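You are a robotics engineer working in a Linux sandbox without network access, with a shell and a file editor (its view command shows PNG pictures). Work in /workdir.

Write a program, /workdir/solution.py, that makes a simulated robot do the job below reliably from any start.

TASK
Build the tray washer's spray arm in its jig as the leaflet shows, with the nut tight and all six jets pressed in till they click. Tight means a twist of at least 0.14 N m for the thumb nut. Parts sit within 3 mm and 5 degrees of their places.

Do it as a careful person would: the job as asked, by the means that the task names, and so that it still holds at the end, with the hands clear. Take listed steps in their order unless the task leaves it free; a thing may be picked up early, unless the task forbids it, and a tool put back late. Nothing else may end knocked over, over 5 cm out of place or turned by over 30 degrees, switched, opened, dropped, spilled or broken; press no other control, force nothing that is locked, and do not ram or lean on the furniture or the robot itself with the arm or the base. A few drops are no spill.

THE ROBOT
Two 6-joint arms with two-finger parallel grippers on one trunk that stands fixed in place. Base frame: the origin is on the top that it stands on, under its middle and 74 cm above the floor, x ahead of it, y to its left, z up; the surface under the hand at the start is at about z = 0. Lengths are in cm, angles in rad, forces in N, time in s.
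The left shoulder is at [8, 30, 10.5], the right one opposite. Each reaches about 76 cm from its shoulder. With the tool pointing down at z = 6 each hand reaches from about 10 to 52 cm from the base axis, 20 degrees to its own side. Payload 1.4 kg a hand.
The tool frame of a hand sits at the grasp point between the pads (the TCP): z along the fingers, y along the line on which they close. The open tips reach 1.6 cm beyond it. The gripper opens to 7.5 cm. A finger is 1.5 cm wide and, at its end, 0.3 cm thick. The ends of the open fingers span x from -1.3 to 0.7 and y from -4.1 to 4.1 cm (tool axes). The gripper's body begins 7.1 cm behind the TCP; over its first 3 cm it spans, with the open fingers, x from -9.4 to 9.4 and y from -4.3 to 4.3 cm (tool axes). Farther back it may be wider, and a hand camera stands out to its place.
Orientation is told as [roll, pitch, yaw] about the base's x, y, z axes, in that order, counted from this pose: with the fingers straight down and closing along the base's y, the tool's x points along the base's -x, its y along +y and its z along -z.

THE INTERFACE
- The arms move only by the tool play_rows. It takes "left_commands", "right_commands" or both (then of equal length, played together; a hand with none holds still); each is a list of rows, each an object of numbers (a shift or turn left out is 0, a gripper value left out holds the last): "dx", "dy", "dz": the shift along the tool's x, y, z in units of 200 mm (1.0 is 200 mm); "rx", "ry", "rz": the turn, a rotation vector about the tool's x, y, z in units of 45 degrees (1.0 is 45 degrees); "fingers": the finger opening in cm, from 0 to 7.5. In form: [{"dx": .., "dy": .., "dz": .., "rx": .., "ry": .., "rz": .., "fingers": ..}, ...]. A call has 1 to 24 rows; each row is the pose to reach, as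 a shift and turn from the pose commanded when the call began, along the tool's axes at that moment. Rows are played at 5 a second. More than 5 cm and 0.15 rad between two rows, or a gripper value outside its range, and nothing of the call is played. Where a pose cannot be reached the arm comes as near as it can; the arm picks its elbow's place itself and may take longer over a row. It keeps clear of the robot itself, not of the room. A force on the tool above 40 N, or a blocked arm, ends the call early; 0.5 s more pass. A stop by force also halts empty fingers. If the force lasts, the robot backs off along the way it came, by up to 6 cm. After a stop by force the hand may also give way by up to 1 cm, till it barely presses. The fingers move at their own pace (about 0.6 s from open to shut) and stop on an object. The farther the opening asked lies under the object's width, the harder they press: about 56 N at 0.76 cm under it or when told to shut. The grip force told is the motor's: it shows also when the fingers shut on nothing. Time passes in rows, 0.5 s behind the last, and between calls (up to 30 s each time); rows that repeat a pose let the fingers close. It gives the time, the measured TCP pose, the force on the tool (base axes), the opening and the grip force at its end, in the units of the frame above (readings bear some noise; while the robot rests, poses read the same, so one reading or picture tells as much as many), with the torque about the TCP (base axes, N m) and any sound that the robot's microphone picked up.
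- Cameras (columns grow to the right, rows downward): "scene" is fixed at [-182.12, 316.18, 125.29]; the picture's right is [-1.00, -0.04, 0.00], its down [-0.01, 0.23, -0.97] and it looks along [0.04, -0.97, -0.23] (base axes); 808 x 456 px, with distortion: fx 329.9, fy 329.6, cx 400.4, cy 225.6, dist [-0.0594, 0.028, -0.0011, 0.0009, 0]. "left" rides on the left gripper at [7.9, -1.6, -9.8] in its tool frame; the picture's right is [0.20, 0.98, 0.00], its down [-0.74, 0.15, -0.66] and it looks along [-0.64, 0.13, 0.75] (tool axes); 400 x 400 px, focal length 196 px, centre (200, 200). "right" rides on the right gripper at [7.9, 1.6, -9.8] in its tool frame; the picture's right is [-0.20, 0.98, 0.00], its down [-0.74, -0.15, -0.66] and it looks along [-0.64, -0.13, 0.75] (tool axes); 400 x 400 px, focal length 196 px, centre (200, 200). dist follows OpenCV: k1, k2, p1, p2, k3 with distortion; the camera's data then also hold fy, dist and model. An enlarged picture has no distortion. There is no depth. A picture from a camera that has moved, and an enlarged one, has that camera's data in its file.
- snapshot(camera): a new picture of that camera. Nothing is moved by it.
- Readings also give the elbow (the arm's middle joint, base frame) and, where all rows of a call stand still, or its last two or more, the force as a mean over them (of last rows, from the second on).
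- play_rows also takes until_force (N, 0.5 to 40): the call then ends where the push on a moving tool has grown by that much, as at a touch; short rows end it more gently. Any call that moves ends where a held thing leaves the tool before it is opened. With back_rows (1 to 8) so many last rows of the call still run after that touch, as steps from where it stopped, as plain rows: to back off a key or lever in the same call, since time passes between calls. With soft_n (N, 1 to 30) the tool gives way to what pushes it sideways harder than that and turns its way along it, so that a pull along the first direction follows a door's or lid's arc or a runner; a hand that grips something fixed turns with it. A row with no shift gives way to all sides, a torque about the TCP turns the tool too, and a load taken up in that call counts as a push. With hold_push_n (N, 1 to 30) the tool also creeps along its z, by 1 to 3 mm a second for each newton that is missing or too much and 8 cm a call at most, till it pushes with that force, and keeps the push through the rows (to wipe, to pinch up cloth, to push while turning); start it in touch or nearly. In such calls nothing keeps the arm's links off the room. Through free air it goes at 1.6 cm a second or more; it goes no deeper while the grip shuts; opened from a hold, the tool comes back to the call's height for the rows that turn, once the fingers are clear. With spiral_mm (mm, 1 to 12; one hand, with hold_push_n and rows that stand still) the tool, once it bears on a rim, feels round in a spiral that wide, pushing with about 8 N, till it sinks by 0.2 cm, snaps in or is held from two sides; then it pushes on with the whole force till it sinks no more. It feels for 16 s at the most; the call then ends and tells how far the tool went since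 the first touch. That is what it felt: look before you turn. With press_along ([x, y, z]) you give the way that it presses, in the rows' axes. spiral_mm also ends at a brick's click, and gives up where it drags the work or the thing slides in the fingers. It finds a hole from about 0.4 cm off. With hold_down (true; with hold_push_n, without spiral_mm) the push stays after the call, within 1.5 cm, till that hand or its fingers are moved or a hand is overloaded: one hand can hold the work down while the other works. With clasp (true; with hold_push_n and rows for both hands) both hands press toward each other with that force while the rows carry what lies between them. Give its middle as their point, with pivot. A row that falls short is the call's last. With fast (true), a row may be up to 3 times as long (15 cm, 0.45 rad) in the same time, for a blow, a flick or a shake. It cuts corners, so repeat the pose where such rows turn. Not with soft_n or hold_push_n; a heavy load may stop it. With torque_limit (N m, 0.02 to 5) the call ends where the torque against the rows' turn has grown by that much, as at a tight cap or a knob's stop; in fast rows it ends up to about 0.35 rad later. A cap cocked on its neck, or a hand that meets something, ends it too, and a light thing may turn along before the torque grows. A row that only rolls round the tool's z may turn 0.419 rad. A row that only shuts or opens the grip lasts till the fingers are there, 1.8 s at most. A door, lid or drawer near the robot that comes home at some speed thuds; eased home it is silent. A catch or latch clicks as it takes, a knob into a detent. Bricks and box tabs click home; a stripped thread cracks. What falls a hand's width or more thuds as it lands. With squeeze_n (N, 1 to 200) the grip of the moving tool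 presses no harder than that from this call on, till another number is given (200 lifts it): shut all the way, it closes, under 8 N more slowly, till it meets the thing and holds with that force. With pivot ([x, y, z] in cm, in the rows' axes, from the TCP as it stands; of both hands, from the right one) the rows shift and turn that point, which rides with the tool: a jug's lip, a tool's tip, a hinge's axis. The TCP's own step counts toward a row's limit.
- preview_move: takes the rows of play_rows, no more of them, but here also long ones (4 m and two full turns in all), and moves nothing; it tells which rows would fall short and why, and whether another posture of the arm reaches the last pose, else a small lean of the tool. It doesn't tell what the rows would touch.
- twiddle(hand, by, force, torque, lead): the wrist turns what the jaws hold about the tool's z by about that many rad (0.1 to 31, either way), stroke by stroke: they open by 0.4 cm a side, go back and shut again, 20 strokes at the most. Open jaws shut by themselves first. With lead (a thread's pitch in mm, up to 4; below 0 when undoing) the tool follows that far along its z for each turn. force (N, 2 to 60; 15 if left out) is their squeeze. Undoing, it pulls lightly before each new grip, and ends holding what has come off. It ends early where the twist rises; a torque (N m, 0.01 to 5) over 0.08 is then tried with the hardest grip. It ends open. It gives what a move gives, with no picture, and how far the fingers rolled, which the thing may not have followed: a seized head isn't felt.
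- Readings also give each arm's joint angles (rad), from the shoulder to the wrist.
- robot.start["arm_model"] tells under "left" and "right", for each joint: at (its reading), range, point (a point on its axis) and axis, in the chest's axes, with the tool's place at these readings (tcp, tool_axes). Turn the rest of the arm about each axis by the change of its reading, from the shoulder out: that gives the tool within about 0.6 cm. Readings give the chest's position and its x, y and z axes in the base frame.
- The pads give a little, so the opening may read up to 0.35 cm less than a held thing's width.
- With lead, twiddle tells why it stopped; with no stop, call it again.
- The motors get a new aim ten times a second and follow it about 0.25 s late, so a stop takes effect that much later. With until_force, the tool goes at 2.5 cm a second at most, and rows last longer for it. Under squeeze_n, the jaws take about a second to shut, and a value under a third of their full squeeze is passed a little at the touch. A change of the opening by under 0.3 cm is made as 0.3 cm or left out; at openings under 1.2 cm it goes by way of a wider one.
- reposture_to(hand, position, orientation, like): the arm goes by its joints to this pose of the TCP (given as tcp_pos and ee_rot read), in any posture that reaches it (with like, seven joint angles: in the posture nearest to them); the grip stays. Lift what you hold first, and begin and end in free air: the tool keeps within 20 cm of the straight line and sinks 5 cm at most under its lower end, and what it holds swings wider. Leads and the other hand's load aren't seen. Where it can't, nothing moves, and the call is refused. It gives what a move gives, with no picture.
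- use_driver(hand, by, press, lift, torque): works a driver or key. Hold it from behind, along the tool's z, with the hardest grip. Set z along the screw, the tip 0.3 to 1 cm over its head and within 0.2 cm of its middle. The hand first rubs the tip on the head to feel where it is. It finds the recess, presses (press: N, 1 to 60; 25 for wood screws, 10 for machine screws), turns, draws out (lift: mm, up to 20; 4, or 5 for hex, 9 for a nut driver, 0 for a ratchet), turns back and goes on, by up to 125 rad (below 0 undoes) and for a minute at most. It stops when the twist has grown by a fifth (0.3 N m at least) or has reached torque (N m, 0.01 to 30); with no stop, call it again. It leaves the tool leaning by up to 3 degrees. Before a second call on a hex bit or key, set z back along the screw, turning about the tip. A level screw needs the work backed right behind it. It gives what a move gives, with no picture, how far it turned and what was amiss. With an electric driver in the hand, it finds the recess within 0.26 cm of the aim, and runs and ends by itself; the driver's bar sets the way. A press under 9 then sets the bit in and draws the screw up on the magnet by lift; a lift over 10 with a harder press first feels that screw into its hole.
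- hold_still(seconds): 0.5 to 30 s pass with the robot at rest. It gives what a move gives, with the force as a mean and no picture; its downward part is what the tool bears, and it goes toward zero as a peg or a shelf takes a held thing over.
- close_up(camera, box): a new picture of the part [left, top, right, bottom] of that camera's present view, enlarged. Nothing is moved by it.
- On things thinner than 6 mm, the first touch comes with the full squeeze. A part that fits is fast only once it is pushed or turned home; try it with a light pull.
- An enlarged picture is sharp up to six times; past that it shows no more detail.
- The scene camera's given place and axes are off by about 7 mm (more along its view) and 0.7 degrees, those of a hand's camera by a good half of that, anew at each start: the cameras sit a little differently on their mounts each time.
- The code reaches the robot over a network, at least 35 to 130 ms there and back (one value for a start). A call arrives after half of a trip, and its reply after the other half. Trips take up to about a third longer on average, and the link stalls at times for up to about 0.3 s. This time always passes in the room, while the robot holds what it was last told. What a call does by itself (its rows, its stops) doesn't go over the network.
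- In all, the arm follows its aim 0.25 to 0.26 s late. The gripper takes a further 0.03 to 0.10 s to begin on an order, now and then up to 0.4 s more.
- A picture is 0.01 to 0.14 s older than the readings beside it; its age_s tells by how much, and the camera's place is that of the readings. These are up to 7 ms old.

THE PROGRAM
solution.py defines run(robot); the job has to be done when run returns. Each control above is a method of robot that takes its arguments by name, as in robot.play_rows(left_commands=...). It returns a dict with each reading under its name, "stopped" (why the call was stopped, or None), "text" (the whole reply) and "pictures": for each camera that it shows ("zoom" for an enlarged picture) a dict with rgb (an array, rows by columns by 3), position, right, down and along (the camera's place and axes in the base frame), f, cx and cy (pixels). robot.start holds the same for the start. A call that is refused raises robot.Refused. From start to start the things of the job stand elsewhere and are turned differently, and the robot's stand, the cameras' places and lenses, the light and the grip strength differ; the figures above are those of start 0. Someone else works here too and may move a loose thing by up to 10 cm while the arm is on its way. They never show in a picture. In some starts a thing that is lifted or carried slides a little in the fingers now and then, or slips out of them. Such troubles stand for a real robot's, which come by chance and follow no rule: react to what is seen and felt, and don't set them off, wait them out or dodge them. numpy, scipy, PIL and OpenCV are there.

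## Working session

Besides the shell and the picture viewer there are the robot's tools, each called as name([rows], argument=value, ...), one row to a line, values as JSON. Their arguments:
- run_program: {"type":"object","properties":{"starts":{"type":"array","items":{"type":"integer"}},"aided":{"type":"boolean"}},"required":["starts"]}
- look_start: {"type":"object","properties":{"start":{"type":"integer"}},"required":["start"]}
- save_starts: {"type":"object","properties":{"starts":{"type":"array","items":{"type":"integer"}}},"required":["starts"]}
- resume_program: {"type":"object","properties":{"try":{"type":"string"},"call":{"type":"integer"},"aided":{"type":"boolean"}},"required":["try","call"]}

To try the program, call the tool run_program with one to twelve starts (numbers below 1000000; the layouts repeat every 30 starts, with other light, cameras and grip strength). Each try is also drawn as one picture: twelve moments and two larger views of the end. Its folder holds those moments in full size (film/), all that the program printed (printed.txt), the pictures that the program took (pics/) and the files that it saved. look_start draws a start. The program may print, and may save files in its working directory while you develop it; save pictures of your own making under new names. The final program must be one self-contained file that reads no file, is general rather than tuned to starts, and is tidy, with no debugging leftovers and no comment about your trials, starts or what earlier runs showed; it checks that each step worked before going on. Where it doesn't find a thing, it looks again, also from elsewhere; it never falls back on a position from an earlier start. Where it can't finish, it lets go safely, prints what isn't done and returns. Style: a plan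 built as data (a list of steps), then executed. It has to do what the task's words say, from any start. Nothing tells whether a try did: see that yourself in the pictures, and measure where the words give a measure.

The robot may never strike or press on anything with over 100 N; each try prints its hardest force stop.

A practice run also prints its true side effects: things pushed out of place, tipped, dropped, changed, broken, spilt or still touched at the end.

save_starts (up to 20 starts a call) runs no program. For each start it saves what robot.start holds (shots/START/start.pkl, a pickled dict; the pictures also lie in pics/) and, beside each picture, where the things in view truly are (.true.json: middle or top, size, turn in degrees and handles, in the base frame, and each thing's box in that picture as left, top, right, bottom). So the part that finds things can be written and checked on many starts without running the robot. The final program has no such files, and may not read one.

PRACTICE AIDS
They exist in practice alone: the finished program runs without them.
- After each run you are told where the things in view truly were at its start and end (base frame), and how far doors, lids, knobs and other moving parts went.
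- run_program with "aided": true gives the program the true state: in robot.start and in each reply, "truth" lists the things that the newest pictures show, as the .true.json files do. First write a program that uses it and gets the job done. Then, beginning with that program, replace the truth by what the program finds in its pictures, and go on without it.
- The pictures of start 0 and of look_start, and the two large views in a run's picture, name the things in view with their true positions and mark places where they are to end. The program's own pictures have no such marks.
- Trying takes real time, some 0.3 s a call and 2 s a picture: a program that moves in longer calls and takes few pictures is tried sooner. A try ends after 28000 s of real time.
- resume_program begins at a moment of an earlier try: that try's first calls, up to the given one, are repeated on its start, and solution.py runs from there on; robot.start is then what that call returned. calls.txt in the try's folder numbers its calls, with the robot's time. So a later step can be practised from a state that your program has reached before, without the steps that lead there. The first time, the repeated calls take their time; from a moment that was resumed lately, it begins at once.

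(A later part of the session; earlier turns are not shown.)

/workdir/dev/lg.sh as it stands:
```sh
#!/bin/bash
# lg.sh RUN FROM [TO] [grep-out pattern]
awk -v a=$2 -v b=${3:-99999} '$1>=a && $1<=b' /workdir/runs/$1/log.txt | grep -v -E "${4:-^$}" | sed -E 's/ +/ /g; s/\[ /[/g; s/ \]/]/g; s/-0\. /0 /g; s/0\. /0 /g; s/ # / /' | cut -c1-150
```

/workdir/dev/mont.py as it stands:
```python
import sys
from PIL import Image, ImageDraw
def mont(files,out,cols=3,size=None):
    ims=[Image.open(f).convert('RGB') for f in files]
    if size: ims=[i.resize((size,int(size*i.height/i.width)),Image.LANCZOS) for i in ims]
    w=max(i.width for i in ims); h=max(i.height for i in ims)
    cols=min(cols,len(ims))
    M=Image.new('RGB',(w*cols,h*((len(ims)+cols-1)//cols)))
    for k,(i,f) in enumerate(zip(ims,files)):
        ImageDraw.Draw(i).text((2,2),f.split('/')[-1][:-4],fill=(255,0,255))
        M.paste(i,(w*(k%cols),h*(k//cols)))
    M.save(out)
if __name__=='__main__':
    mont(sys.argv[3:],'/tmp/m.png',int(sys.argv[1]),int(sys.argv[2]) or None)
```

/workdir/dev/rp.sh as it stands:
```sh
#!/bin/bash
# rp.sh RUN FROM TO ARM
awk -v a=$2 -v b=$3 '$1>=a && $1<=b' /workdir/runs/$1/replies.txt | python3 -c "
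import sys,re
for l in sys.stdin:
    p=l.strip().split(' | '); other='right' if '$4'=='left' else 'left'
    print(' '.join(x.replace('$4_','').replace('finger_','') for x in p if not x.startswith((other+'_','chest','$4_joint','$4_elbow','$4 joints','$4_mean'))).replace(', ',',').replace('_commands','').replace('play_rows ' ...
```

run_program(starts=[2,3,4,5,6,7,8,9,10,11,12,13], aided=true)

```text
start 2: the program ran to its end; ended at 1328 s after 1033 calls; force stops 0; side effects: none; picture: runs/032_start2/film.png
truly, at the start (base frame, cm): bearing ring middle [36.5, -14.9, 0.6], turned 74.0 degrees; spray tube middle [24.4, 1.6, 1.3], turned -83.0 degrees; end stopper middle [35.3, -21.3, 1.0], turned -50.0 degrees; blue jet middle [31.8, 23.5, 1.0], turned -159.0 degrees; blue jet middle [36.3, 34.7, 1.0], turned 101.0 degrees; blue jet middle [37.9, 41.7, 1.0], turned 126.0 degrees; jet holder middle [27.5, 35.0, 1.2], turned -90.0 degrees; leaflet middle [55.2, 12.5, 13.3], turned -89.0 degrees
truly, at the end (base frame, cm): spray tube middle [32.5, 4.1, 5.1], turned -90.0 degrees; end stopper middle [32.5, 21.3, 5.1], turned 89.0 degrees; red jet middle [32.5, 20.3, 6.5], turned 165.0 degrees; jet holder middle [27.5, 35.0, 1.2], turned -90.0 degrees
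The spray arm is built.

start 3: the program ran to its end; ended at 948 s after 717 calls; force stops 0; side effects: none; picture: runs/032_start3/film.png
truly, at the start (base frame, cm): spray tube middle [20.4, 23.7, 1.3], turned -149.0 degrees; end stopper middle [72.1, 27.6, 1.0], turned 78.0 degrees; blue jet middle [40.4, 42.7, 1.0], turned 30.0 degrees; blue jet middle [61.5, 33.4, 1.0], turned -97.0 degrees; blue jet middle [43.5, 20.6, 2.2], turned -99.0 degrees; blue jet middle [66.7, 23.4, 1.0], turned -4.0 degrees; red jet middle [42.9, 36.9, 1.1], turned 63.0 degrees; jet holder middle [54.8, 37.1, 1.2], turned -135.0 degrees; leaflet middle [60.1, -7.4, 13.3], turned -135.0 degrees
truly, at the end (base frame, cm): spray tube middle [36.3, 11.6, 5.1], turned 45.0 degrees; end stopper middle [24.2, -0.6, 5.1], turned -135.0 degrees; blue jet middle [40.4, 42.7, 1.0], turned 30.0 degrees; blue jet middle [27.4, 45.8, 1.0], turned -99.0 degrees; jet holder middle [54.8, 37.1, 1.2], turned -135.0 degrees
Stopped, as no hand can look at the stopper. Not done: push an end stopper in; press a blue jet in; press a blue jet in; press a blue jet in; press a blue jet in; press a red jet in; press a red jet in; take the hands clear

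start 4: the program ran to its end; ended at 1154 s after 858 calls; force stops 1, the hardest at 40 N; side effects: none; picture: runs/032_start4/film.png
truly, at the start (base frame, cm): brass axle middle [41.1, -35.1, 3.4], turned -12.0 degrees; bearing ring middle [23.3, -58.9, 0.6], turned -128.0 degrees; spray tube middle [18.9, -50.1, 1.3], turned -1.0 degrees; end stopper middle [42.7, 7.6, 1.0], turned -24.0 degrees; end stopper middle [42.3, -20.7, 1.0], turned 114.0 degrees; blue jet middle [15.2, -4.3, 1.0], turned 46.0 degrees; blue jet middle [26.5, -7.2, 1.0], turned 27.0 degrees; blue jet middle [38.6, -7.9, 1.0], turned 11.0 degrees; blue jet middle [26.0, 9.9, 1.0], turned 76.0 degrees; red jet middle [14.5, -12.5, 1.1], turned -74.0 degrees; red jet middle [23.9, 25.1, 1.1], turned 15.0 degrees; leaflet middle [61.1, -15.7, 13.3], turned -95.0 degrees; jet holder middle [19.7, 9.6, 1.2], turned -90.0 degrees
truly, at the end (base frame, cm): brass axle middle [32.5, -21.0, 4.6], turned 0.0 degrees; bearing ring middle [32.5, -21.1, 3.2], turned -125.0 degrees; spray tube middle [32.5, -20.9, 5.1], turned 90.0 degrees; end stopper middle [32.6, -3.7, 5.1], turned 90.0 degrees; end stopper middle [32.5, -38.1, 5.1], turned -90.0 degrees; thumb nut middle [32.5, -21.0, 7.3], turned 21.0 degrees; blue jet middle [32.5, -31.4, 6.9], turned -130.0 degrees; blue jet middle [32.6, -10.4, 6.9], turned -136.0 degrees; blue jet middle [32.5, -15.4, 6.9], turned 137.0 degrees; blue jet middle [26.0, 9.9, 1.0], turned 76.0 degrees; red jet middle [14.5, -12.5, 1.1], turned -74.0 degrees; red jet middle [23.9, 25.1, 1.1], turned 15.0 degrees; jet holder middle [19.7, 9.6, 1.2], turned -90.0 degrees
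Stopped, as no hand can take the blue jet. Not done: press a blue jet in; press a red jet in; press a red jet in; take the hands clear

start 5: the program ran to its end; ended at 1289 s after 1008 calls; force stops 0; side effects: none; picture: runs/032_start5/film.png
truly, at the start (base frame, cm): brass axle middle [37.3, -28.2, 3.4], turned 92.0 degrees; spray tube middle [20.9, -7.3, 1.3], turned -93.0 degrees; end stopper middle [41.4, -17.0, 1.0], turned 18.0 degrees; blue jet middle [45.0, 28.5, 1.0], turned 132.0 degrees; red jet middle [39.8, 27.3, 1.1], turned -110.0 degrees; jet holder middle [27.5, 25.0, 1.2], turned -90.0 degrees; leaflet middle [58.7, -6.5, 13.3], turned -99.0 degrees
truly, at the end (base frame, cm): brass axle middle [32.5, -6.0, 4.6], turned 180.0 degrees; bearing ring middle [32.5, -6.1, 3.2], turned 2.0 degrees; spray tube middle [32.5, -6.1, 5.1], turned -90.0 degrees; end stopper middle [32.6, 11.2, 5.1], turned 90.0 degrees; thumb nut middle [32.5, -6.0, 7.3], turned -166.0 degrees; blue jet middle [32.5, -0.5, 6.9], turned -151.0 degrees; blue jet middle [32.6, 4.4, 6.9], turned -151.0 degrees; red jet middle [32.6, 10.1, 6.4], turned 115.0 degrees; jet holder middle [27.5, 25.0, 1.2], turned -90.0 degrees
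The spray arm is built.

start 6: the program ran to its end; ended at 1354 s after 1127 calls; force stops 0; side effects: none; picture: runs/032_start6/film.png
truly, at the start (base frame, cm): bearing ring middle [45.4, -44.2, 0.6], turned 113.0 degrees; spray tube middle [23.2, -22.8, 1.3], turned -71.0 degrees; end stopper middle [51.8, 29.1, 1.0], turned -17.0 degrees; thumb nut middle [41.4, -28.3, 0.8], turned 26.0 degrees; blue jet middle [34.1, -15.2, 2.1], turned -132.0 degrees; red jet middle [45.6, -8.5, 1.1], turned -79.0 degrees; red jet middle [37.7, 20.6, 1.1], turned 177.0 degrees; jet holder middle [27.5, 20.0, 1.2], turned -90.0 degrees; leaflet middle [61.2, -11.2, 13.3], turned -86.0 degrees
truly, at the end (base frame, cm): brass axle middle [32.5, -11.0, 4.6], turned -90.0 degrees; bearing ring middle [32.5, -11.1, 3.2], turned 177.0 degrees; spray tube middle [32.5, -11.0, 5.1], turned 90.0 degrees; end stopper middle [32.4, 6.2, 5.1], turned 90.0 degrees; end stopper middle [32.6, -28.2, 5.1], turned -90.0 degrees; thumb nut middle [32.5, -11.0, 7.3], turned -128.0 degrees; blue jet middle [32.4, -0.5, 6.9], turned 166.0 degrees; blue jet middle [32.5, -5.5, 6.9], turned -133.0 degrees; red jet middle [32.6, -27.2, 6.5], turned -121.0 degrees; red jet middle [32.4, 5.2, 6.4], turned 54.0 degrees; jet holder middle [27.5, 20.0, 1.2], turned -90.0 degrees
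The spray arm is built.

start 7: the program ran to its end; ended at 1342 s after 998 calls; force stops 0; side effects: none; picture: runs/032_start7/film.png
truly, at the start (base frame, cm): bearing ring middle [40.4, -42.9, 0.6], turned -9.0 degrees; spray tube middle [21.7, -8.4, 1.3], turned -90.0 degrees; end stopper middle [10.2, -0.2, 1.0], turned 110.0 degrees; end stopper middle [48.6, -35.5, 1.0], turned 52.0 degrees; thumb nut middle [12.8, -19.3, 0.8], turned -100.0 degrees; blue jet middle [35.0, 37.1, 1.0], turned -170.0 degrees; blue jet middle [43.1, -6.0, 1.0], turned -147.0 degrees; blue jet middle [46.5, 20.4, 1.0], turned 148.0 degrees; blue jet middle [40.0, 7.1, 1.0], turned 171.0 degrees; red jet middle [38.0, 24.2, 1.1], turned 135.0 degrees; red jet middle [53.7, 19.0, 1.1], turned -141.0 degrees; jet holder middle [27.5, 25.0, 1.2], turned -90.0 degrees; leaflet middle [53.9, -8.5, 13.3], turned -88.0 degrees
truly, at the end (base frame, cm): brass axle middle [32.5, -6.0, 4.6], turned 90.0 degrees; bearing ring middle [32.5, -6.0, 3.2], turned 158.0 degrees; spray tube middle [32.6, -6.0, 5.1], turned -90.0 degrees; end stopper middle [32.6, -23.2, 5.1], turned -89.0 degrees; end stopper middle [32.6, 11.3, 5.1], turned 90.0 degrees; thumb nut middle [32.5, -6.0, 7.3], turned 18.0 degrees; blue jet middle [32.6, -16.5, 6.9], turned 179.0 degrees; blue jet middle [43.1, -6.0, 1.0], turned -147.0 degrees; blue jet middle [32.6, -11.5, 6.9], turned 180.0 degrees; blue jet middle [32.6, -0.5, 6.9], turned -168.0 degrees; red jet middle [38.0, 24.2, 1.1], turned 135.0 degrees; red jet middle [53.7, 19.0, 1.1], turned -141.0 degrees; jet holder middle [27.5, 25.0, 1.2], turned -90.0 degrees
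Stopped, as no hand can take the blue jet. Not done: press a blue jet in; press a red jet in; press a red jet in; take the hands clear

start 8: the program ran to its end; ended at 1586 s after 1363 calls; force stops 1, the hardest at 40 N; side effects: none; picture: runs/032_start8/film.png
truly, at the start (base frame, cm): brass axle middle [9.7, 4.9, 3.4], turned 171.0 degrees; spray tube middle [16.2, 15.5, 1.3], turned -88.0 degrees; end stopper middle [34.9, -15.1, 1.0], turned 110.0 degrees; thumb nut middle [41.0, -8.6, 0.8], turned 154.0 degrees; blue jet middle [34.0, 18.0, 2.2], turned 22.0 degrees; blue jet middle [45.2, 13.6, 1.0], turned -71.0 degrees; red jet middle [37.7, 25.0, 1.1], turned 137.0 degrees; jet holder middle [27.5, 40.0, 1.2], turned -90.0 degrees; leaflet middle [59.9, 13.1, 13.3], turned -89.0 degrees
truly, at the end (base frame, cm): brass axle middle [32.5, 9.0, 4.6], turned -90.0 degrees; bearing ring middle [32.5, 8.9, 3.2], turned 143.0 degrees; spray tube middle [32.5, 8.9, 5.1], turned -90.0 degrees; end stopper middle [32.6, -8.3, 5.1], turned -90.0 degrees; thumb nut middle [32.5, 9.0, 7.3], turned -150.0 degrees; blue jet middle [32.5, 3.4, 6.9], turned -155.0 degrees; blue jet middle [32.5, -1.6, 6.9], turned 157.0 degrees; red jet middle [32.5, -7.3, 6.4], turned 29.0 degrees; jet holder middle [27.5, 40.0, 1.2], turned -90.0 degrees
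The spray arm is built.

start 9: the program ran to its end; ended at 1242 s after 996 calls; force stops 1, the hardest at 40 N; side effects: none; picture: runs/032_start9/film.png
truly, at the start (base frame, cm): brass axle middle [10.4, -1.4, 3.4], turned 81.0 degrees; bearing ring middle [48.9, -15.5, 0.6], turned -132.0 degrees; spray tube middle [20.2, 17.0, 1.3], turned -96.0 degrees; end stopper middle [43.2, 42.6, 1.0], turned -128.0 degrees; end stopper middle [17.1, -10.2, 1.0], turned 130.0 degrees; thumb nut middle [9.7, 12.7, 0.8], turned -84.0 degrees; blue jet middle [41.1, 26.6, 1.0], turned -94.0 degrees; blue jet middle [41.7, 54.9, 1.0], turned -56.0 degrees; blue jet middle [16.4, 49.2, 1.0], turned 82.0 degrees; red jet middle [41.5, 49.8, 1.1], turned 16.0 degrees; red jet middle [30.7, 63.7, 1.1], turned -72.0 degrees; leaflet middle [57.7, 14.3, 13.3], turned -102.0 degrees; jet holder middle [26.0, 49.5, 1.2], turned -94.0 degrees
truly, at the end (base frame, cm): brass axle middle [32.5, 19.0, 4.6], turned 90.0 degrees; bearing ring middle [32.6, 18.9, 3.2], turned -85.0 degrees; spray tube middle [32.5, 19.0, 5.1], turned 90.0 degrees; end stopper middle [32.6, 36.3, 5.1], turned 88.0 degrees; end stopper middle [32.4, 1.8, 5.1], turned -90.0 degrees; thumb nut middle [32.5, 19.0, 7.3], turned 74.0 degrees; blue jet middle [19.3, 43.4, 1.0], turned -120.0 degrees; blue jet middle [32.5, 13.5, 6.9], turned -137.0 degrees; blue jet middle [32.6, 29.5, 6.9], turned 104.0 degrees; blue jet middle [32.4, 8.5, 6.9], turned -168.0 degrees; red jet middle [41.5, 49.8, 1.1], turned 16.0 degrees; jet holder middle [26.0, 49.5, 1.2], turned -94.0 degrees
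Stopped, as no hand can take the blue jet. Not done: press a blue jet in; press a red jet in; press a red jet in; take the hands clear

start 10: the program ran to its end; ended at 1319 s after 1005 calls; force stops 0; side effects: none; picture: runs/032_start10/film.png
truly, at the start (base frame, cm): brass axle middle [41.0, -43.3, 3.4], turned 73.0 degrees; bearing ring middle [20.8, -35.2, 0.6], turned 174.0 degrees; spray tube middle [18.2, -11.6, 1.3], turned -90.0 degrees; end stopper middle [37.0, 0.5, 1.0], turned 108.0 degrees; thumb nut middle [36.8, -21.4, 0.8], turned -9.0 degrees; blue jet middle [21.0, -11.0, 0.9], turned -96.0 degrees; blue jet middle [18.0, 11.4, 0.9], turned 94.0 degrees; blue jet middle [36.7, 20.3, 1.0], turned 135.0 degrees; blue jet middle [20.8, 10.1, 1.3], turned -70.0 degrees; red jet middle [36.7, -7.0, 1.1], turned -1.0 degrees; red jet middle [35.8, 8.7, 1.1], turned 11.0 degrees; jet holder middle [22.5, 20.0, 1.2], turned -90.0 degrees; leaflet middle [53.2, -10.6, 13.3], turned -87.0 degrees
truly, at the end (base frame, cm): brass axle middle [27.5, -11.0, 4.6], turned 90.0 degrees; bearing ring middle [27.5, -11.0, 3.2], turned 174.0 degrees; spray tube middle [27.5, -10.9, 5.1], turned -90.0 degrees; end stopper middle [27.5, 6.3, 5.1], turned 90.0 degrees; end stopper middle [27.6, -28.1, 5.1], turned -90.0 degrees; thumb nut middle [27.5, -11.0, 7.3], turned 73.0 degrees; blue jet middle [27.6, -21.4, 6.9], turned -90.0 degrees; blue jet middle [27.5, -5.4, 6.9], turned 90.0 degrees; blue jet middle [27.5, -16.4, 6.9], turned -179.0 degrees; blue jet middle [27.5, -0.4, 6.9], turned -127.0 degrees; red jet middle [27.6, -27.1, 6.4], turned -94.0 degrees; red jet middle [27.5, 5.3, 6.4], turned 89.0 degrees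; jet holder middle [22.5, 20.0, 1.2], turned -90.0 degrees
The spray arm is built.

start 11: the program ran to its end; ended at 624 s after 553 calls; force stops 0; side effects: none; picture: runs/032_start11/film.png
truly, at the start (base frame, cm): brass axle middle [13.5, -2.2, 3.4], turned 137.0 degrees; bearing ring middle [20.1, 10.2, 0.6], turned -131.0 degrees; spray tube middle [22.4, 26.0, 1.3], turned 31.0 degrees; end stopper middle [65.0, 49.4, 1.0], turned 93.0 degrees; end stopper middle [33.4, -24.2, 1.0], turned 27.0 degrees; thumb nut middle [33.6, 0.7, 0.8], turned -96.0 degrees; blue jet middle [68.1, 28.0, 1.0], turned 27.0 degrees; blue jet middle [51.8, 21.1, 0.9], turned -75.0 degrees; blue jet middle [48.0, 46.3, 1.0], turned -30.0 degrees; blue jet middle [33.7, 0.6, 2.5], turned -100.0 degrees; red jet middle [45.8, 9.0, 1.1], turned 117.0 degrees; red jet middle [65.4, 35.4, 1.1], turned 176.0 degrees; jet holder middle [54.8, 37.1, 1.2], turned -135.0 degrees; leaflet middle [63.9, 0.1, 13.3], turned -141.0 degrees
truly, at the end (base frame, cm): brass axle middle [36.4, 11.7, 4.6], turned 135.0 degrees; bearing ring middle [36.4, 11.7, 3.2], turned 5.0 degrees; spray tube middle [36.4, 11.6, 5.1], turned -135.0 degrees; end stopper middle [65.0, 49.4, 1.0], turned 93.0 degrees; end stopper middle [33.4, -24.2, 1.0], turned 27.0 degrees; thumb nut middle [33.6, 0.7, 0.8], turned -96.0 degrees; blue jet middle [68.1, 28.0, 1.0], turned 27.0 degrees; blue jet middle [33.8, 43.0, 0.9], turned -121.0 degrees; blue jet middle [48.0, 46.3, 1.0], turned -30.0 degrees; blue jet middle [33.7, 0.6, 2.5], turned -100.0 degrees; red jet middle [45.8, 9.0, 1.1], turned 117.0 degrees; red jet middle [65.4, 35.4, 1.1], turned 176.0 degrees;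 jet holder middle [54.8, 37.1, 1.2], turned -135.0 degrees
Stopped, as the nut has been moved. Not done: put the thumb nut on; tighten the thumb nut; push an end stopper in; push an end stopper in; press a blue jet in; press a blue jet in; press a blue jet in; press a blue jet in; press a red jet in; press a red jet in; take the hands clear

start 12: the program ran to its end; ended at 1339 s after 911 calls; force stops 0; side effects: none; picture: runs/032_start12/film.png
truly, at the start (base frame, cm): brass axle middle [29.8, -32.8, 3.4], turned 147.0 degrees; bearing ring middle [43.4, -28.2, 0.6], turned 62.0 degrees; spray tube middle [22.6, 4.5, 1.3], turned -90.0 degrees; blue jet middle [35.0, 22.7, 0.9], turned -82.0 degrees; red jet middle [47.7, 38.1, 1.1], turned 79.0 degrees; jet holder middle [32.3, 31.0, 1.2], turned -82.0 degrees; leaflet middle [60.3, -5.0, 13.3], turned -98.0 degrees
truly, at the end (base frame, cm): spray tube middle [32.5, -1.0, 5.1], turned -90.0 degrees; end stopper middle [19.2, -16.9, 1.0], turned 91.0 degrees; end stopper middle [32.5, 16.2, 5.1], turned 90.0 degrees; thumb nut middle [32.5, -1.0, 7.3], turned 9.0 degrees; blue jet middle [35.0, 22.7, 0.9], turned -82.0 degrees; blue jet middle [12.7, -6.2, 1.0], turned -92.0 degrees; blue jet middle [13.2, 5.7, 1.0], turned 11.0 degrees; blue jet middle [44.3, 9.9, 1.0], turned 90.0 degrees; jet holder middle [32.3, 31.0, 1.2], turned -82.0 degrees
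Stopped, as the stopper cannot be fitted as it is held. Not done: push an end stopper in; press a blue jet in; press a blue jet in; press a blue jet in; press a blue jet in; press a red jet in; press a red jet in; take the hands clear

start 13: the program ran to its end; ended at 585 s after 503 calls; force stops 0; side effects: none; picture: runs/032_start13/film.png
truly, at the start (base frame, cm): brass axle middle [34.1, -35.5, 3.4], turned -12.0 degrees; bearing ring middle [26.1, -39.8, 0.6], turned -85.0 degrees; spray tube middle [18.6, -8.2, 1.3], turned -93.0 degrees; thumb nut middle [45.0, -41.7, 0.8], turned 24.0 degrees; blue jet middle [39.0, 14.7, 1.0], turned -110.0 degrees; blue jet middle [46.1, 18.3, 1.0], turned 40.0 degrees; red jet middle [38.7, 9.3, 1.1], turned 179.0 degrees; red jet middle [45.6, 27.1, 1.1], turned -110.0 degrees; jet holder middle [27.5, 20.0, 1.2], turned -90.0 degrees; leaflet middle [59.0, -11.3, 13.3], turned -91.0 degrees
truly, at the end (base frame, cm): brass axle middle [15.6, -49.1, 1.2], turned -92.0 degrees; bearing ring middle [24.4, -40.2, 0.6], turned -118.0 degrees; spray tube middle [18.6, -8.2, 1.3], turned -93.0 degrees; end stopper middle [34.4, -53.2, 1.0], turned -6.0 degrees; thumb nut middle [45.0, -41.7, 0.8], turned 24.0 degrees; blue jet middle [33.7, 37.8, 0.9], turned 29.0 degrees; red jet middle [45.6, 27.1, 1.1], turned -110.0 degrees; jet holder middle [27.5, 20.0, 1.2], turned -90.0 degrees
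Stopped, as no hand can look at the axle. Not done: set the axle into the jig's pocket; put the bearing ring over the axle; lay the spray tube over the axle; put the thumb nut on; tighten the thumb nut; push an end stopper in; push an end stopper in; press a blue jet in; press a blue jet in; press a blue jet in; press a blue jet in; press a red jet in; press a red jet in; take the hands clear
```

```bash
cd /workdir && cp -r src src_v2 && cat > dev/tr.sh <<'EOF'
#!/bin/bash
# tr.sh RUNPREFIX : troubles of all runs
for d in $(ls -d /workdir/runs/$1_start* | sort -t t -k3 -n); do echo "== $(basename $d) hops $(grep -c '# hop' $d/log.txt) picks $(grep -c '# grip' $d/log.txt)"; grep -E "TROUBLE|REPLY [^N]|thud" $d/log.txt | sed -E "s/ # TROUBLE//; s/Trouble\(//; s/\)$//" | awk '{n=$1; $1=""; if($0==p){c++}else{if(p!="")print f p (c>1?" x"c:""); p=$0; f=n; c=1}} END{if(p!="")print f p (c>1?" x"c:"")}' | grep -v -i "torque" | cut -c1-130 | head -${2:-12}; done
EOF
chmod +x dev/tr.sh; dev/tr.sh 032
```

```text
== 032_start2 hops 0 picks 19
523 REPLY stopped in row 1 (right hand): the arm was blocked; the commanded pose is now the measured one []
636 REPLY stopped in row 2 (left hand): the arm was blocked; the commanded pose is now the measured one []
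942 press a red jet in 'the fingers have missed the red jet'
960 press a red jet in 'the red jet has slipped in the fingers'
960 press a red jet in 'the red jet cannot be fitted as it is held'
== 032_start3 hops 0 picks 8
460 push an end stopper in 'the stopper cannot be fitted as it is held'
475 push an end stopper in 'no hand can look at the stopper'
540 REPLY stopped in row 2 (right hand): the arm was blocked; the commanded pose is now the measured one []
566 push an end stopper in 'no hand can look at the stopper' x8
== 032_start4 hops 3 picks 13
592 REPLY stopped in row 2 (left hand): the force on the tool passed its limit at 40 N (the readings are from after the stop); the
857 press a blue jet in 'no hand can take the blue jet' x16
== 032_start5 hops 0 picks 18
134 REPLY stopped in row 12 (right hand): the arm was blocked (arm near the robot's body); the commanded pose is now the measured 
134 put the bearing ring over the axle 'the arm was stopped on its way'
499 REPLY stopped in row 2 (right hand): the arm was blocked; the commanded pose is now the measured one []
== 032_start6 hops 5 picks 19
519 REPLY stopped in row 2 (right hand): the arm was blocked; the commanded pose is now the measured one []
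== 032_start7 hops 0 picks 13
608 REPLY stopped in row 6 (right hand): the held thing left the tool; the commanded pose is now the measured one ['heard: thud']
608 push an end stopper in 'the arm was stopped on its way'
768 REPLY stopped in row 2 (right hand): the arm was blocked; the commanded pose is now the measured one []
882 press a blue jet in 'the blue jet does not lie as expected'
889 press a blue jet in 'no hand can take the blue jet' x2
907 press a blue jet in 'the blue jet does not lie as expected'
996 press a blue jet in 'no hand can take the blue jet' x16
== 032_start8 hops 20 picks 20
110 REPLY stopped in row 19 (left hand): the held thing left the tool; the commanded pose is now the measured one ['heard: thud']
110 clear the jig 'the arm was stopped on its way'
382 lay the spray tube over the axle 'the tube does not go in'
397 lay the spray tube over the axle 'the tube and its seat do not show'
918 REPLY stopped in row 2 (right hand): the force on the tool passed its limit at 40 N (the readings are from after the stop); th
988 REPLY stopped in row 2 (left hand): the arm was blocked; the commanded pose is now the measured one []
1130 press a blue jet in 'the blue jet has been moved'
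== 032_start9 hops 7 picks 15
261 put the bearing ring over the axle 'the ring does not go in'
261 put the bearing ring over the axle 'a pose is out of reach'
670 REPLY stopped in row 2 (right hand): the force on the tool passed its limit at 40 N (the readings are from after the stop); th
775 REPLY stopped in row 2 (left hand): the arm was blocked; the commanded pose is now the measured one []
836 press a blue jet in 'no hand can take the blue jet' x17
== 032_start10 hops 0 picks 18
130 put the bearing ring over the axle 'the ring does not lie as expected'
133 put the bearing ring over the axle 'the ring has been moved'
473 REPLY stopped in row 2 (right hand): the arm was blocked; the commanded pose is now the measured one []
818 press a red jet in 'the red jet does not lie as expected' x4
== 032_start11 hops 2 picks 4
60 clear the jig 'the blue jet has been moved' x2
326 put the thumb nut on 'the nut has been moved' x8
== 032_start12 hops 4 picks 22
559 push an end stopper in 'the fingers have missed the stopper' x14
890 push an end stopper in Refused('row 1 steps farther than a row can; nothing moved'
890 push an end stopper in 'the stopper cannot be fitted as it is held'
== 032_start13 hops 0 picks 2
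103 set the axle into the jig's pocket 'the axle has slipped in the fingers' x2
120 set the axle into the jig's pocket 'the axle has been moved'
359 set the axle into the jig's pocket 'no hand can look at the axle' x2
```

```bash
cd /workdir && dev/lg.sh 032_start12 520 590 'fit (jig|tube|holder)|route' | head -50; cat > dev/tu.py <<'EOF'
import sys
# tu.py RUN FROM TO name : truth of a thing, when it changes
run,a,b,name=sys.argv[1:5]; last=None
for l in open('/workdir/runs/%s/truth.txt'%run):
    n=int(l.split()[0])
    if int(a)<=n<=int(b):
        t=[x[1:4] for x in eval(l[l.index('['):]) if name in x[0] and 'holder' not in x[0]]
        if t and t!=last: print(n,str(t).replace(' ','')); last=t
EOF
python dev/tu.py 032_start12 540 575 stopper
```

```text
520 push 7 left -0.33 [-0.17 -0.09 -0.19 0 0 -0.] [-0.8 10.2 1.9] 
521 push 9 left -0.35 [-0.2 -0.06 -0.22 0 0 -0.] [-0.2 11.7 2.2] 
522 push 11 left -0.35 [-0.2 -0.06 -0.22 0 0 -0.] [-0.1 16. 3.1] 
523 push 13 left -0.38 [-0.23 -0.07 -0.25 0 -0.01 -0.] [0.1 15.4 2.2] 
524 push 15 left -0.43 [-0.26 -0.11 -0.29 0 -0.01 0.] [-0.7 18.5 1.7] 
525 push 17 left -0.46 [-0.25 -0.11 -0.28 0 -0.01 0.] [-0.4 20.5 2.6] 
526 push 19 left -0.50 [-0.27 -0.12 -0.3 0 -0.01 0.] [-1.1 21.6 2.4] 
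527 push 21 left -0.55 [-0.29 -0.11 -0.32 0 -0.01 0.] [-0.6 24.7 4.] 
528 push 23 left -0.58 [-0.31 -0.13 -0.34 0 -0.01 0.] [-2. 26.7 2.4] 
529 push 25 left -0.61 [-0.3 -0.15 -0.33 0 -0.02 0.] [-0.1 29.4 2.9] 
530 push 27 left -0.64 [-0.32 -0.16 -0.36 0 -0.01 0.] [-1.4 31.3 3.1] 
531 push 29 left -0.66 [-0.35 -0.15 -0.38 0 -0.02 0.] [0.7 33. 3.3] 
532 push 31 left -0.70 [-0.36 -0.17 -0.4 0 -0.02 0.01] [-1.4 33.6 2.4] 
533 push 33 left -0.74 [-0.38 -0.21 -0.41 0.01 -0.02 0.01] [0.3 38. 2.6] 
534 eased -0.30 [-0.8 1.4 -1.1]
537 fit stopper q 0.74 ev 784/569 strain 7.7 [-0.11 0.3 0.16 -1.32 0.24 -0.14]
537 seated [-0.12 -0.07 0.07 0 -0.01 -0.]
537 MARK STEP 8 push an end stopper in clock 687 real 734 cpu 40
544 ['stopper 0.88 270', 'stopper 0.15 90', 'stopper 0.04 45', 'axle 0.08 29']
544 fit stopper q 0.91 ev 850/922 strain 11.8 [0.04 -0.05 0.23 1.92 0.73 -3.14]
544 fit stopper q 0.92 ev 844/1421 strain 0.4 [0.15 -0.03 -0.05 4.34 -7.81 -3.52]
544 plan stopper [5.93 6.38 0.93] take [1.35 inf] home [inf 1.67] direct inf
549 fit stopper q 0.88 ev 1483/1696 strain 5.4 [0.3 0.09 0.12 -0.08 0.12 -1.06]
549 fit stopper q 0.88 ev 1477/1791 strain 0.6 [0.3 0.1 0.12 -0.05 0.17 -1.07]
551 fit stopper q 0.84 ev 1496/2048 strain 1.5 [0.02 0 0.03 -0.41 0.26 -0.18]
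551 fit stopper q 0.84 ev 1495/1755 strain 0.1 [0.02 0 0.03 -0.41 0.28 -0.18]
556 fit stopper q 0.84 ev 1835/2168 strain 2.7 [0 0.03 0.01 -0.52 0.26 -0.22]
556 fit stopper q 0.84 ev 1834/2306 strain 0.1 [0 0.03 0.01 -0.52 0.27 -0.22]
558 at grasp [-0.12 0.12 -0.18 -0.01 0 -0.]
559 grip stopper 2.85 2.56 [0.08 -0.31 0.2 -0.22 0 -0.33]
559 TROUBLE push an end stopper in Trouble('the fingers have missed the stopper')
568 ['stopper 0.90 270', 'stopper 0.14 90', 'axle 0.07 59', 'axle 0.08 14']
568 fit stopper q 0.93 ev 854/922 strain 13.4 [0.01 -0.04 0.19 2.05 0.73 -1.36]
568 fit stopper q 0.92 ev 849/1421 strain 0.4 [0.11 -0.02 -0.12 4.01 -7.51 -1.67]
568 plan stopper [5.91 6.45 0.93] take [3.43 inf] home [inf 1.67] direct inf
573 fit stopper q 0.88 ev 1483/1908 strain 3.9 [0.27 0.05 0.09 0 0.22 -0.72]
573 fit stopper q 0.88 ev 1487/1710 strain 0.4 [0.27 0.05 0.09 0 0.23 -0.73]
576 fit stopper q 0.87 ev 1760/2140 strain 1.5 [0 -0.03 0.04 -0.49 0.15 -0.24]
576 fit stopper q 0.87 ev 1757/1977 strain 0.1 [0 -0.03 0.04 -0.49 0.16 -0.24]
581 fit stopper q 0.84 ev 1837/2211 strain 1.7 [-0.03 0 -0.04 -0.31 0.2 -0.27]
581 fit stopper q 0.84 ev 1835/1939 strain 0.1 [-0.03 0 -0.04 -0.32 0.22 -0.27]
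583 at grasp [-0.03 0.15 -0.21 -0.01 0.01 -0.01]
584 grip stopper 2.85 2.56 [0 -0.35 0.23 -0.22 -0.01 -0.33]
584 TROUBLE push an end stopper in Trouble('the fingers have missed the stopper')
540 [[[6.2,6.5,1.0],87.0,0],[[32.5,16.2,5.1],90.0,0]]
559 [[[6.4,6.4,1.0],85.0,0],[[32.5,16.2,5.1],90.0,0]]
561 [[[6.2,6.5,1.0],89.0,0],[[32.5,16.2,5.1],90.0,0]]
```

```bash
cd /workdir && dev/lg.sh 032_start13 56 135 'fit (jig|tube|holder)|route' | head -60;  python dev/tu.py 032_start13 56 135 axle
```

```text
56 jig [0.72 0.29 0.66]
56 [1 1 1 1 1 1 1 1 1 1 1 1]
56 tube [0.89 0.7 0.21]
56 [1 1 1 1 1 1 1]
56 holder [0.91 0.86 0.95]
56 [1 1 1 1 1 1 1 1 1 1 1]
56 leaflet [0.98 0.69 0.44]
56 [1 1 1 1 1]
56 ['axle 0.72 75', 'axle 0.70 0', 'stopper 0.26 0', 'stopper 0.22 315']
56 yellow [33.6 -34.8 1.] 1.0 axle 0.72
56 ['stopper 0.49 0', 'stopper 0.47 180', 'stopper 0.28 315', 'stopper 0.19 45']
56 yellow [32.8 -52.4 1.] 1.0 stopper 0.49
56 ['stopper 0.53 14', 'stopper 0.54 180', 'stopper 0.29 224', 'stopper 0.30 330']
56 yellow [41.6 2.4 1.] 1.0 stopper 0.54
56 ['ring 0.89 0']
56 white [26.4 -39.2 1.] 0.5 ring 0.89
56 ['nut 0.75 0']
56 black [45.6 -41.2 1.] 0.79 nut 0.75
56 ['blue jet 0.93 135', 'blue jet 0.42 315', 'blue jet 0.38 180', 'blue jet 0.25 90']
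56 blue [19.2 19.6 1.] 1.0 blue jet 0.93
56 ['blue jet 0.87 255', 'blue jet 0.53 90', 'blue jet 0.39 45', 'blue jet 0.39 210']
56 blue [38.4 14.8 1.] 1.0 blue jet 0.87
56 ['blue jet 0.94 45', 'blue jet 0.55 210', 'blue jet 0.37 0', 'blue jet 0.37 255']
56 blue [45.6 18.8 1.] 1.0 blue jet 0.94
56 ['blue jet 0.85 210', 'blue jet 0.64 29', 'blue jet 0.45 255', 'blue jet 0.42 344']
56 blue [31.2 -4.4 1.] 0.84 blue jet 0.85
56 ['red jet 0.93 75', 'red jet 0.23 224', 'red jet 0.23 270', 'red jet 0.23 29']
56 red [44.8 27.2 1.] 1.0 red jet 0.93
56 ['red jet 0.73 0', 'red jet 0.36 180', 'red jet 0.23 135', 'red jet 0.24 224']
56 red [38.8 9.2 1.] 1.0 red jet 0.73
56 MARK STEP 1 clear the jig clock 55 real 93 cpu 10
60 ['blue jet 0.95 210', 'blue jet 0.21 14', 'blue jet 0.30 59', 'blue jet 0.23 165']
60 fit blue jet q 0.96 ev 582/664 strain 1.5 [0.01 -0.05 0.06 -0.08 0.32 -6.56]
60 fit blue jet q 0.96 ev 584/758 strain 0.6 [0.01 -0.05 -0.33 1.33 1.16 -6.64]
60 plan blue jet [30.91 -4.47 2.16] take [0 0.02] home [0.08 0.08] direct 1.21
64 fit blue jet q 0.91 ev 826/904 strain 3.3 [0.3 -0.17 0.05 -0.2 -0.56 0.7]
64 fit blue jet q 0.91 ev 821/911 strain 0.4 [0.3 -0.17 0.06 0.14 -0.44 0.72]
68 fit blue jet q 0.80 ev 805/943 strain 1.7 [0.04 -0.05 0.05 -0.21 -0.68 0.24]
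68 fit blue jet q 0.80 ev 796/920 strain 4.0 [0.04 -0.05 0.06 -2.9 -1.97 0.18]
73 fit blue jet q 0.76 ev 859/1063 strain 2.4 [0.07 -0.03 0.11 -0.01 -0.74 0.16]
73 fit blue jet q 0.76 ev 842/1051 strain 0.8 [0.07 -0.02 0.12 -0.73 -1.15 0.17]
73 at grasp [-0.01 -0.02 -0.01 0.01 0 0.]
74 grip blue jet 1.80 1.91 [0.01 0.02 0.01 -0.01 0 -0.]
76 fit blue jet q 0.89 ev 686/757 strain 0.1 [-0.02 0 -0.02 0.2 -0.23 0.06]
76 fit blue jet q 0.89 ev 686/730 strain 0.0 [-0.02 0 -0.02 0.22 -0.22 0.06]
81 touch left 0.39 lag 0.00 [-0.02 0.02 0 -0.01 0 -0.01] [-0.5 0.4 -0.3]
82 touch left 0.11 lag 0.02 [0.01 -0.05 0 0 0 0.] [-0.4 0.2 -0.2]
83 touch left 0.05 lag 0.26 [0.02 -0.07 0 0.01 0 0.] [0.3 1.6 3.2]
84 touch left 0.03 lag 0.54 [0.02 -0.07 0 0.01 0 -0.] [-1.6 0.4 5.3]
88 fit blue jet q 0.95 ev 842/937 strain 0.2 [0.31 0.18 0.02 0.13 0.03 -0.09]
88 MARK STEP 2 set the axle into the jig's pocket clock 117 real 142 cpu 14
92 ['axle 0.77 75', 'axle 0.73 0', 'stopper 0.17 300', 'stopper 0.22 239']
92 fit axle q 0.77 ev 978/1248 strain 0.9 [-0.01 0.1 0.02 -0.41 -0.35 4.41]
92 fit axle q 0.77 ev 978/1264 strain 0.5 [-0.01 0.1 -0.38 -0.41 -0.35 4.42]
92 plan axle [34.34 -35.3 3.4] take [inf 0.] home [0.11 0.] direct 0.00
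94 fit axle q 0.80 ev 1308/1530 strain 3.5 [0.05 -0.35 0 -0.37 0.26 -0.05]
94 fit axle q 0.81 ev 1312/1515 strain 0.4 [0.05 -0.35 0.01 -0.29 0.26 -0.07]
96 fit axle q 0.80 ev 1156/1426 strain 0.7 [0 0 0.01 0.14 0.19 -0.2]
96 fit axle q 0.80 ev 1163/1408 strain 0.0 [0 0 0.01 0.14 0.2 -0.22]
101 fit axle q 0.78 ev 1078/1344 strain 0.5 [0.04 0.03 -0.01 0.03 0.1 -0.16]
56 [[[34.1,-35.5,3.4],-12.0,0]]
103 [[[34.0,-35.6,3.5],-12.0,1]]
104 [[[32.4,-11.1,5.2],3.0,13]]
105 [[[32.5,-11.3,5.0],3.0,17]]
107 [[[17.6,-46.9,1.5],-89.0,97]]
108 [[[14.9,-48.5,5.6],-92.0,94]]
109 [[[15.5,-49.0,6.2],-91.0,90]]
110 [[[15.9,-49.2,4.0],-91.0,90]]
111 [[[15.8,-49.0,3.4],-91.0,90]]
112 [[[15.8,-48.9,3.1],-91.0,90]]
113 [[[15.8,-48.9,2.7],-91.0,90]]
114 [[[15.9,-49.0,2.5],-92.0,90]]
115 [[[15.9,-49.0,2.3],-91.0,90]]
116 [[[15.6,-49.1,1.2],-92.0,105]]
```

```bash
cd /workdir && dev/lg.sh 032_start13 101 120 'fit (jig|tube|holder)|route' | head -30; dev/rp.sh 032_start13 102 108 right 200; ls runs/032_start12/fits | sed -n '/054/p;/055/p' | tr '\n' ' '; python dev/mont.py 3 400 runs/032_start12/fits/0544.jpg runs/032_start12/fits/0549.jpg runs/032_start12/fits/0556.jpg runs/032_start13/fits/0101.jpg runs/032_start13/fits/0106.jpg runs/032_start13/fits/0092.jpg
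```

```text
101 fit axle q 0.78 ev 1078/1344 strain 0.5 [0.04 0.03 -0.01 0.03 0.1 -0.16]
101 fit axle q 0.78 ev 1079/1316 strain 0.0 [0.04 0.03 -0.01 0.02 0.1 -0.2]
101 at grasp [0.02 0.01 -0.01 0 0 -0.]
102 grip axle 1.51 1.60 [-0.02 -0.01 0.01 0 0 0.]
103 TROUBLE set the axle into the jig's pocket Trouble('the axle has slipped in the fingers')
106 TROUBLE set the axle into the jig's pocket Trouble('the axle has slipped in the fingers')
112 touch left 0.37 lag 0.03 [0.02 0.04 0 -0.01 0 0.] [-0.5 -0.4 -0.8]
113 touch left -0.03 lag 0.00 [0 0.08 0 0 0 -0.] [-0.1 -1.2 -1.1]
114 touch left -0.26 lag 0.07 [-0.04 0.02 0 0 0 0.01] [-1.3 0.3 -2.2]
115 touch left -0.44 lag 0.11 [-0.08 0 0 0 0 0.] [0.9 0.2 -1.9]
118 fit axle q 0.26 ev 317/1553 strain 23.8 [1.43 -0.14 -0.36 -2.87 0.38 9.83]
118 fit axle q 0.27 ev 315/1523 strain 25.8 [1.38 -0.16 -0.51 -4.03 3.87 -32.96]
120 gone axle [13.2 -49.2 3.4]
120 ['stopper 0.36 180', 'stopper 0.19 344', 'stopper 0.16 29', 'stopper 0.12 300']
120 yellow [16.4 -49.2 1.] 1.0 stopper 0.36
120 ['stopper 0.00 344', 'stopper 0.00 29', 'stopper 0.00 165', 'axle 0.00 45']
120 yellow [13.6 -49.2 1.] 0.43 stopper 0.00
120 ['stopper 0.00 165', 'stopper 0.00 330', 'stopper 0.00 14', 'stopper 0.00 59']
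120 yellow [19.2 -51.6 1.] 0.34 stopper 0.00
120 ['stopper 0.00 180', 'stopper 0.00 0', 'stopper 0.00 315', 'stopper 0.00 45']
120 yellow [19.6 -48. 1.] 0.24 stopper 0.00
120 TROUBLE set the axle into the jig's pocket Trouble('the axle has been moved')
102 {'commands': 3} clock: 137.9 tcp_pos: [33.94,-35.85,4.35] ee_rot: [-0.002,0.003,1.332] force: [0.1,0.5,0.9] ft_torque: [-0.11,0.01,-0.01] gap: 1.51 force: 56.4
103 {'commands': 4} clock: 139.3 tcp_pos: [33.92,-35.88,7.83] ee_rot: [-0.003,0.003,1.33] force: [-0.3,0.8,-1.9] ft_torque: [-0.04,0.02,0.0] gap: 0.66 force: 57.4
104 {'commands': 13} clock: 142.6 tcp_pos: [32.21,-11.88,9.45] ee_rot: [-0.023,-0.005,1.536] force: [-3.1,-3.4,5.2] ft_torque: [0.11,0.1,-0.03] gap: 0.66 force: 56.6
105 {'commands': 3} clock: 143.8 tcp_pos: [32.2,-12.16,9.16] ee_rot: [-0.011,0.023,1.529] force: [-2.1,-3.5,11.2] ft_torque: [0.07,0.12,0.01] gap: 0.66 force: 57.3
106 {'commands': 3} clock: 145.1 tcp_pos: [32.16,-12.1,9.1] ee_rot: [-0.009,0.023,1.53] force: [-1.0,-5.1,17.5] ft_torque: [0.11,0.13,-0.01] gap: 0.66 force: 57.2
107 {'commands': 20} clock: 150.0 tcp_pos: [14.22,-47.15,2.85] ee_rot: [0.057,0.012,-0.018] force: [2.2,-0.4,4.3] ft_torque: [0.07,-0.18,0.01] gap: 0.66 force: 56.8
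108 {'commands': 5} clock: 151.6 tcp_pos: [11.72,-48.56,7.2] ee_rot: [0.019,0.054,-0.058] force: [0.6,0.8,-3.4] ft_torque: [-0.01,0.11,0.0] gap: 0.65 force: 56.2
0544.jpg 0549.jpg 0551.jpg 0556.jpg Traceback (most recent call last):
  File "/workdir/dev/mont.py", line 14, in <module>
    mont(sys.argv[3:],'/tmp/m.png',int(sys.argv[1]),int(sys.argv[2]) or None)
    ~~~~^^^^^^^^^^^^^^^^^^^^^^^^^^^^^^^^^^^^^^^^^^^^^^^^^^^^^^^^^^^^^^^^^^^^^
  File "/workdir/dev/mont.py", line 4, in mont
    ims=[Image.open(f).convert('RGB') for f in files]
         ~~~~~~~~~~^^^
    fp = builtins.open(filename, "rb")
FileNotFoundError: [Errno 2] No such file or directory: 'runs/032_start13/fits/0106.jpg'
```

```bash
cd /workdir && dev/lg.sh 032_start8 305 345 'fit (holder)|route' | head -48; python dev/tu.py 032_start8 305 440 tube | awk 'NR%6==1' | head -14;  python dev/tu.py 032_start8 305 440 axle | head
```

```text
307 touch left 4.47 lag 0.28 [0.01 0.06 -0.01 0 0 -0.] [2.1 0.5 -0.9]
308 touch left 4.42 lag 0.54 [0.01 0.02 0 0 0 0.] [2.3 1.8 2.]
309 touch left 4.38 lag 0.80 [0.01 0.02 0 0 0 0.] [-2. -2.7 -0.3]
310 touch left 4.38 lag 1.10 [0 0 0 0.01 0 0.] [1.4 1.7 3.]
311 touch left 4.36 lag 1.38 [0 -0.01 0 0 -0.01 -0.] [-1.8 -1.8 0.8]
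312 touch left 4.35 lag 1.67 [0 0 0 0 -0.01 -0.] [-0.5 -0.3 2.7]
313 touch left 4.31 lag 1.93 [-0.02 -0.01 0.01 0 -0.01 -0.] [-2.6 -3.5 3.4]
314 touch left 4.31 lag 2.23 [-0.02 0 0.01 0 -0.01 -0.] [-1.8 -3.7 3.3]
315 touch left 4.30 lag 2.52 [-0.04 -0.01 0.02 0 0 0.] [-1.5 -3.6 4.]
316 hop [-0.01 0.22 -0.]
320 touch left 4.42 lag 0.21 [-0.08 -0.06 0.04 0 0 -0.] [1.7 0.8 1.1]
321 touch left 4.42 lag 0.50 [-0.07 -0.06 0.04 0 -0.01 -0.] [2.4 2.4 2.6]
322 touch left 4.40 lag 0.79 [-0.08 -0.06 0.04 0 -0.01 0.] [3.4 2.5 4.4]
323 touch left 4.39 lag 1.08 [-0.09 -0.05 0.05 0 -0.01 0.] [1.2 -0.1 3.4]
324 touch left 4.39 lag 1.37 [-0.08 -0.06 0.04 0 -0.01 -0.] [1.6 1.6 5.8]
325 hop [0.18 0.12 0.]
329 touch left 4.44 lag 0.00 [0.02 -0.06 -0.01 0 0 0.01] [1.9 1.8 0.6]
330 touch left 4.41 lag 0.27 [0.01 -0.04 -0.01 0 0 0.] [2.5 1.1 1.4]
331 touch left 4.41 lag 0.57 [0.02 -0.04 -0.01 0.01 -0.01 0.] [2.5 1.2 4.1]
332 touch left 4.38 lag 0.84 [0.01 -0.02 -0.01 0 -0.01 -0.] [-2.7 -4.3 -0.7]
333 touch left 4.38 lag 1.14 [0 -0.03 0 0 -0.01 -0.] [-0.5 -1.1 1.9]
334 touch left 4.37 lag 1.43 [-0.01 -0.03 0 0 0 -0.] [0.8 -2.4 4.6]
335 touch left 4.36 lag 1.72 [-0.02 -0.03 0.01 0 0 -0.] [0.5 -1.6 3.9]
336 touch left 4.34 lag 2.00 [-0.02 -0.03 0.01 0 0 -0.] [-1.2 -3.6 3.8]
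337 touch left 4.32 lag 2.28 [-0.03 -0.02 0.01 0 0 -0.] [1.4 -1.7 5.9]
339 hop [0.2 -0.1 0.]
343 touch left 4.36 lag 0.00 [0.09 -0.01 -0.05 0 0.01 -0.] [0.7 1.8 -1.6]
344 touch left 3.92 lag 0.00 [0.04 -0.01 -0.02 0 0 0.] [0.6 1. -0.6]
345 touch left 3.69 lag 0.07 [-0.01 -0.02 0 0 0 0.] [1.1 0.1 -1.3]
305 [[[32.4,9.8,9.4],-89.0,3]]
317 [[[32.4,9.9,10.0],-90.0,3]]
326 [[[32.5,9.8,9.6],-90.0,3]]
341 [[[32.8,9.6,9.9],-90.0,3]]
347 [[[32.7,9.4,7.8],-90.0,3]]
359 [[[32.4,9.3,7.9],-90.0,3]]
371 [[[32.3,9.4,8.4],-90.0,3]]
384 [[[32.5,9.6,9.9],-90.0,2]]
395 [[[32.6,9.7,9.3],-90.0,2]]
402 [[[36.4,-26.8,3.0],180.0,2]]
408 [[[36.8,-26.6,1.4],180.0,1]]
429 [[[37.8,-26.5,1.3],180.0,0]]
439 [[[32.4,9.4,9.9],-89.0,1]]
305 [[[32.5,9.0,4.6],-90.0,0]]
313 [[[32.5,9.1,4.6],-90.0,0]]
316 [[[32.5,9.0,4.6],-90.0,0]]
320 [[[32.5,9.1,4.6],-90.0,0]]
338 [[[32.5,9.0,4.6],-90.0,0]]
339 [[[32.5,9.1,4.6],-90.0,0]]
340 [[[32.5,9.0,4.6],-90.0,0]]
346 [[[32.5,9.1,4.6],-90.0,0]]
365 [[[32.5,9.0,4.6],-90.0,0]]
366 [[[32.5,9.1,4.6],-90.0,0]]
```

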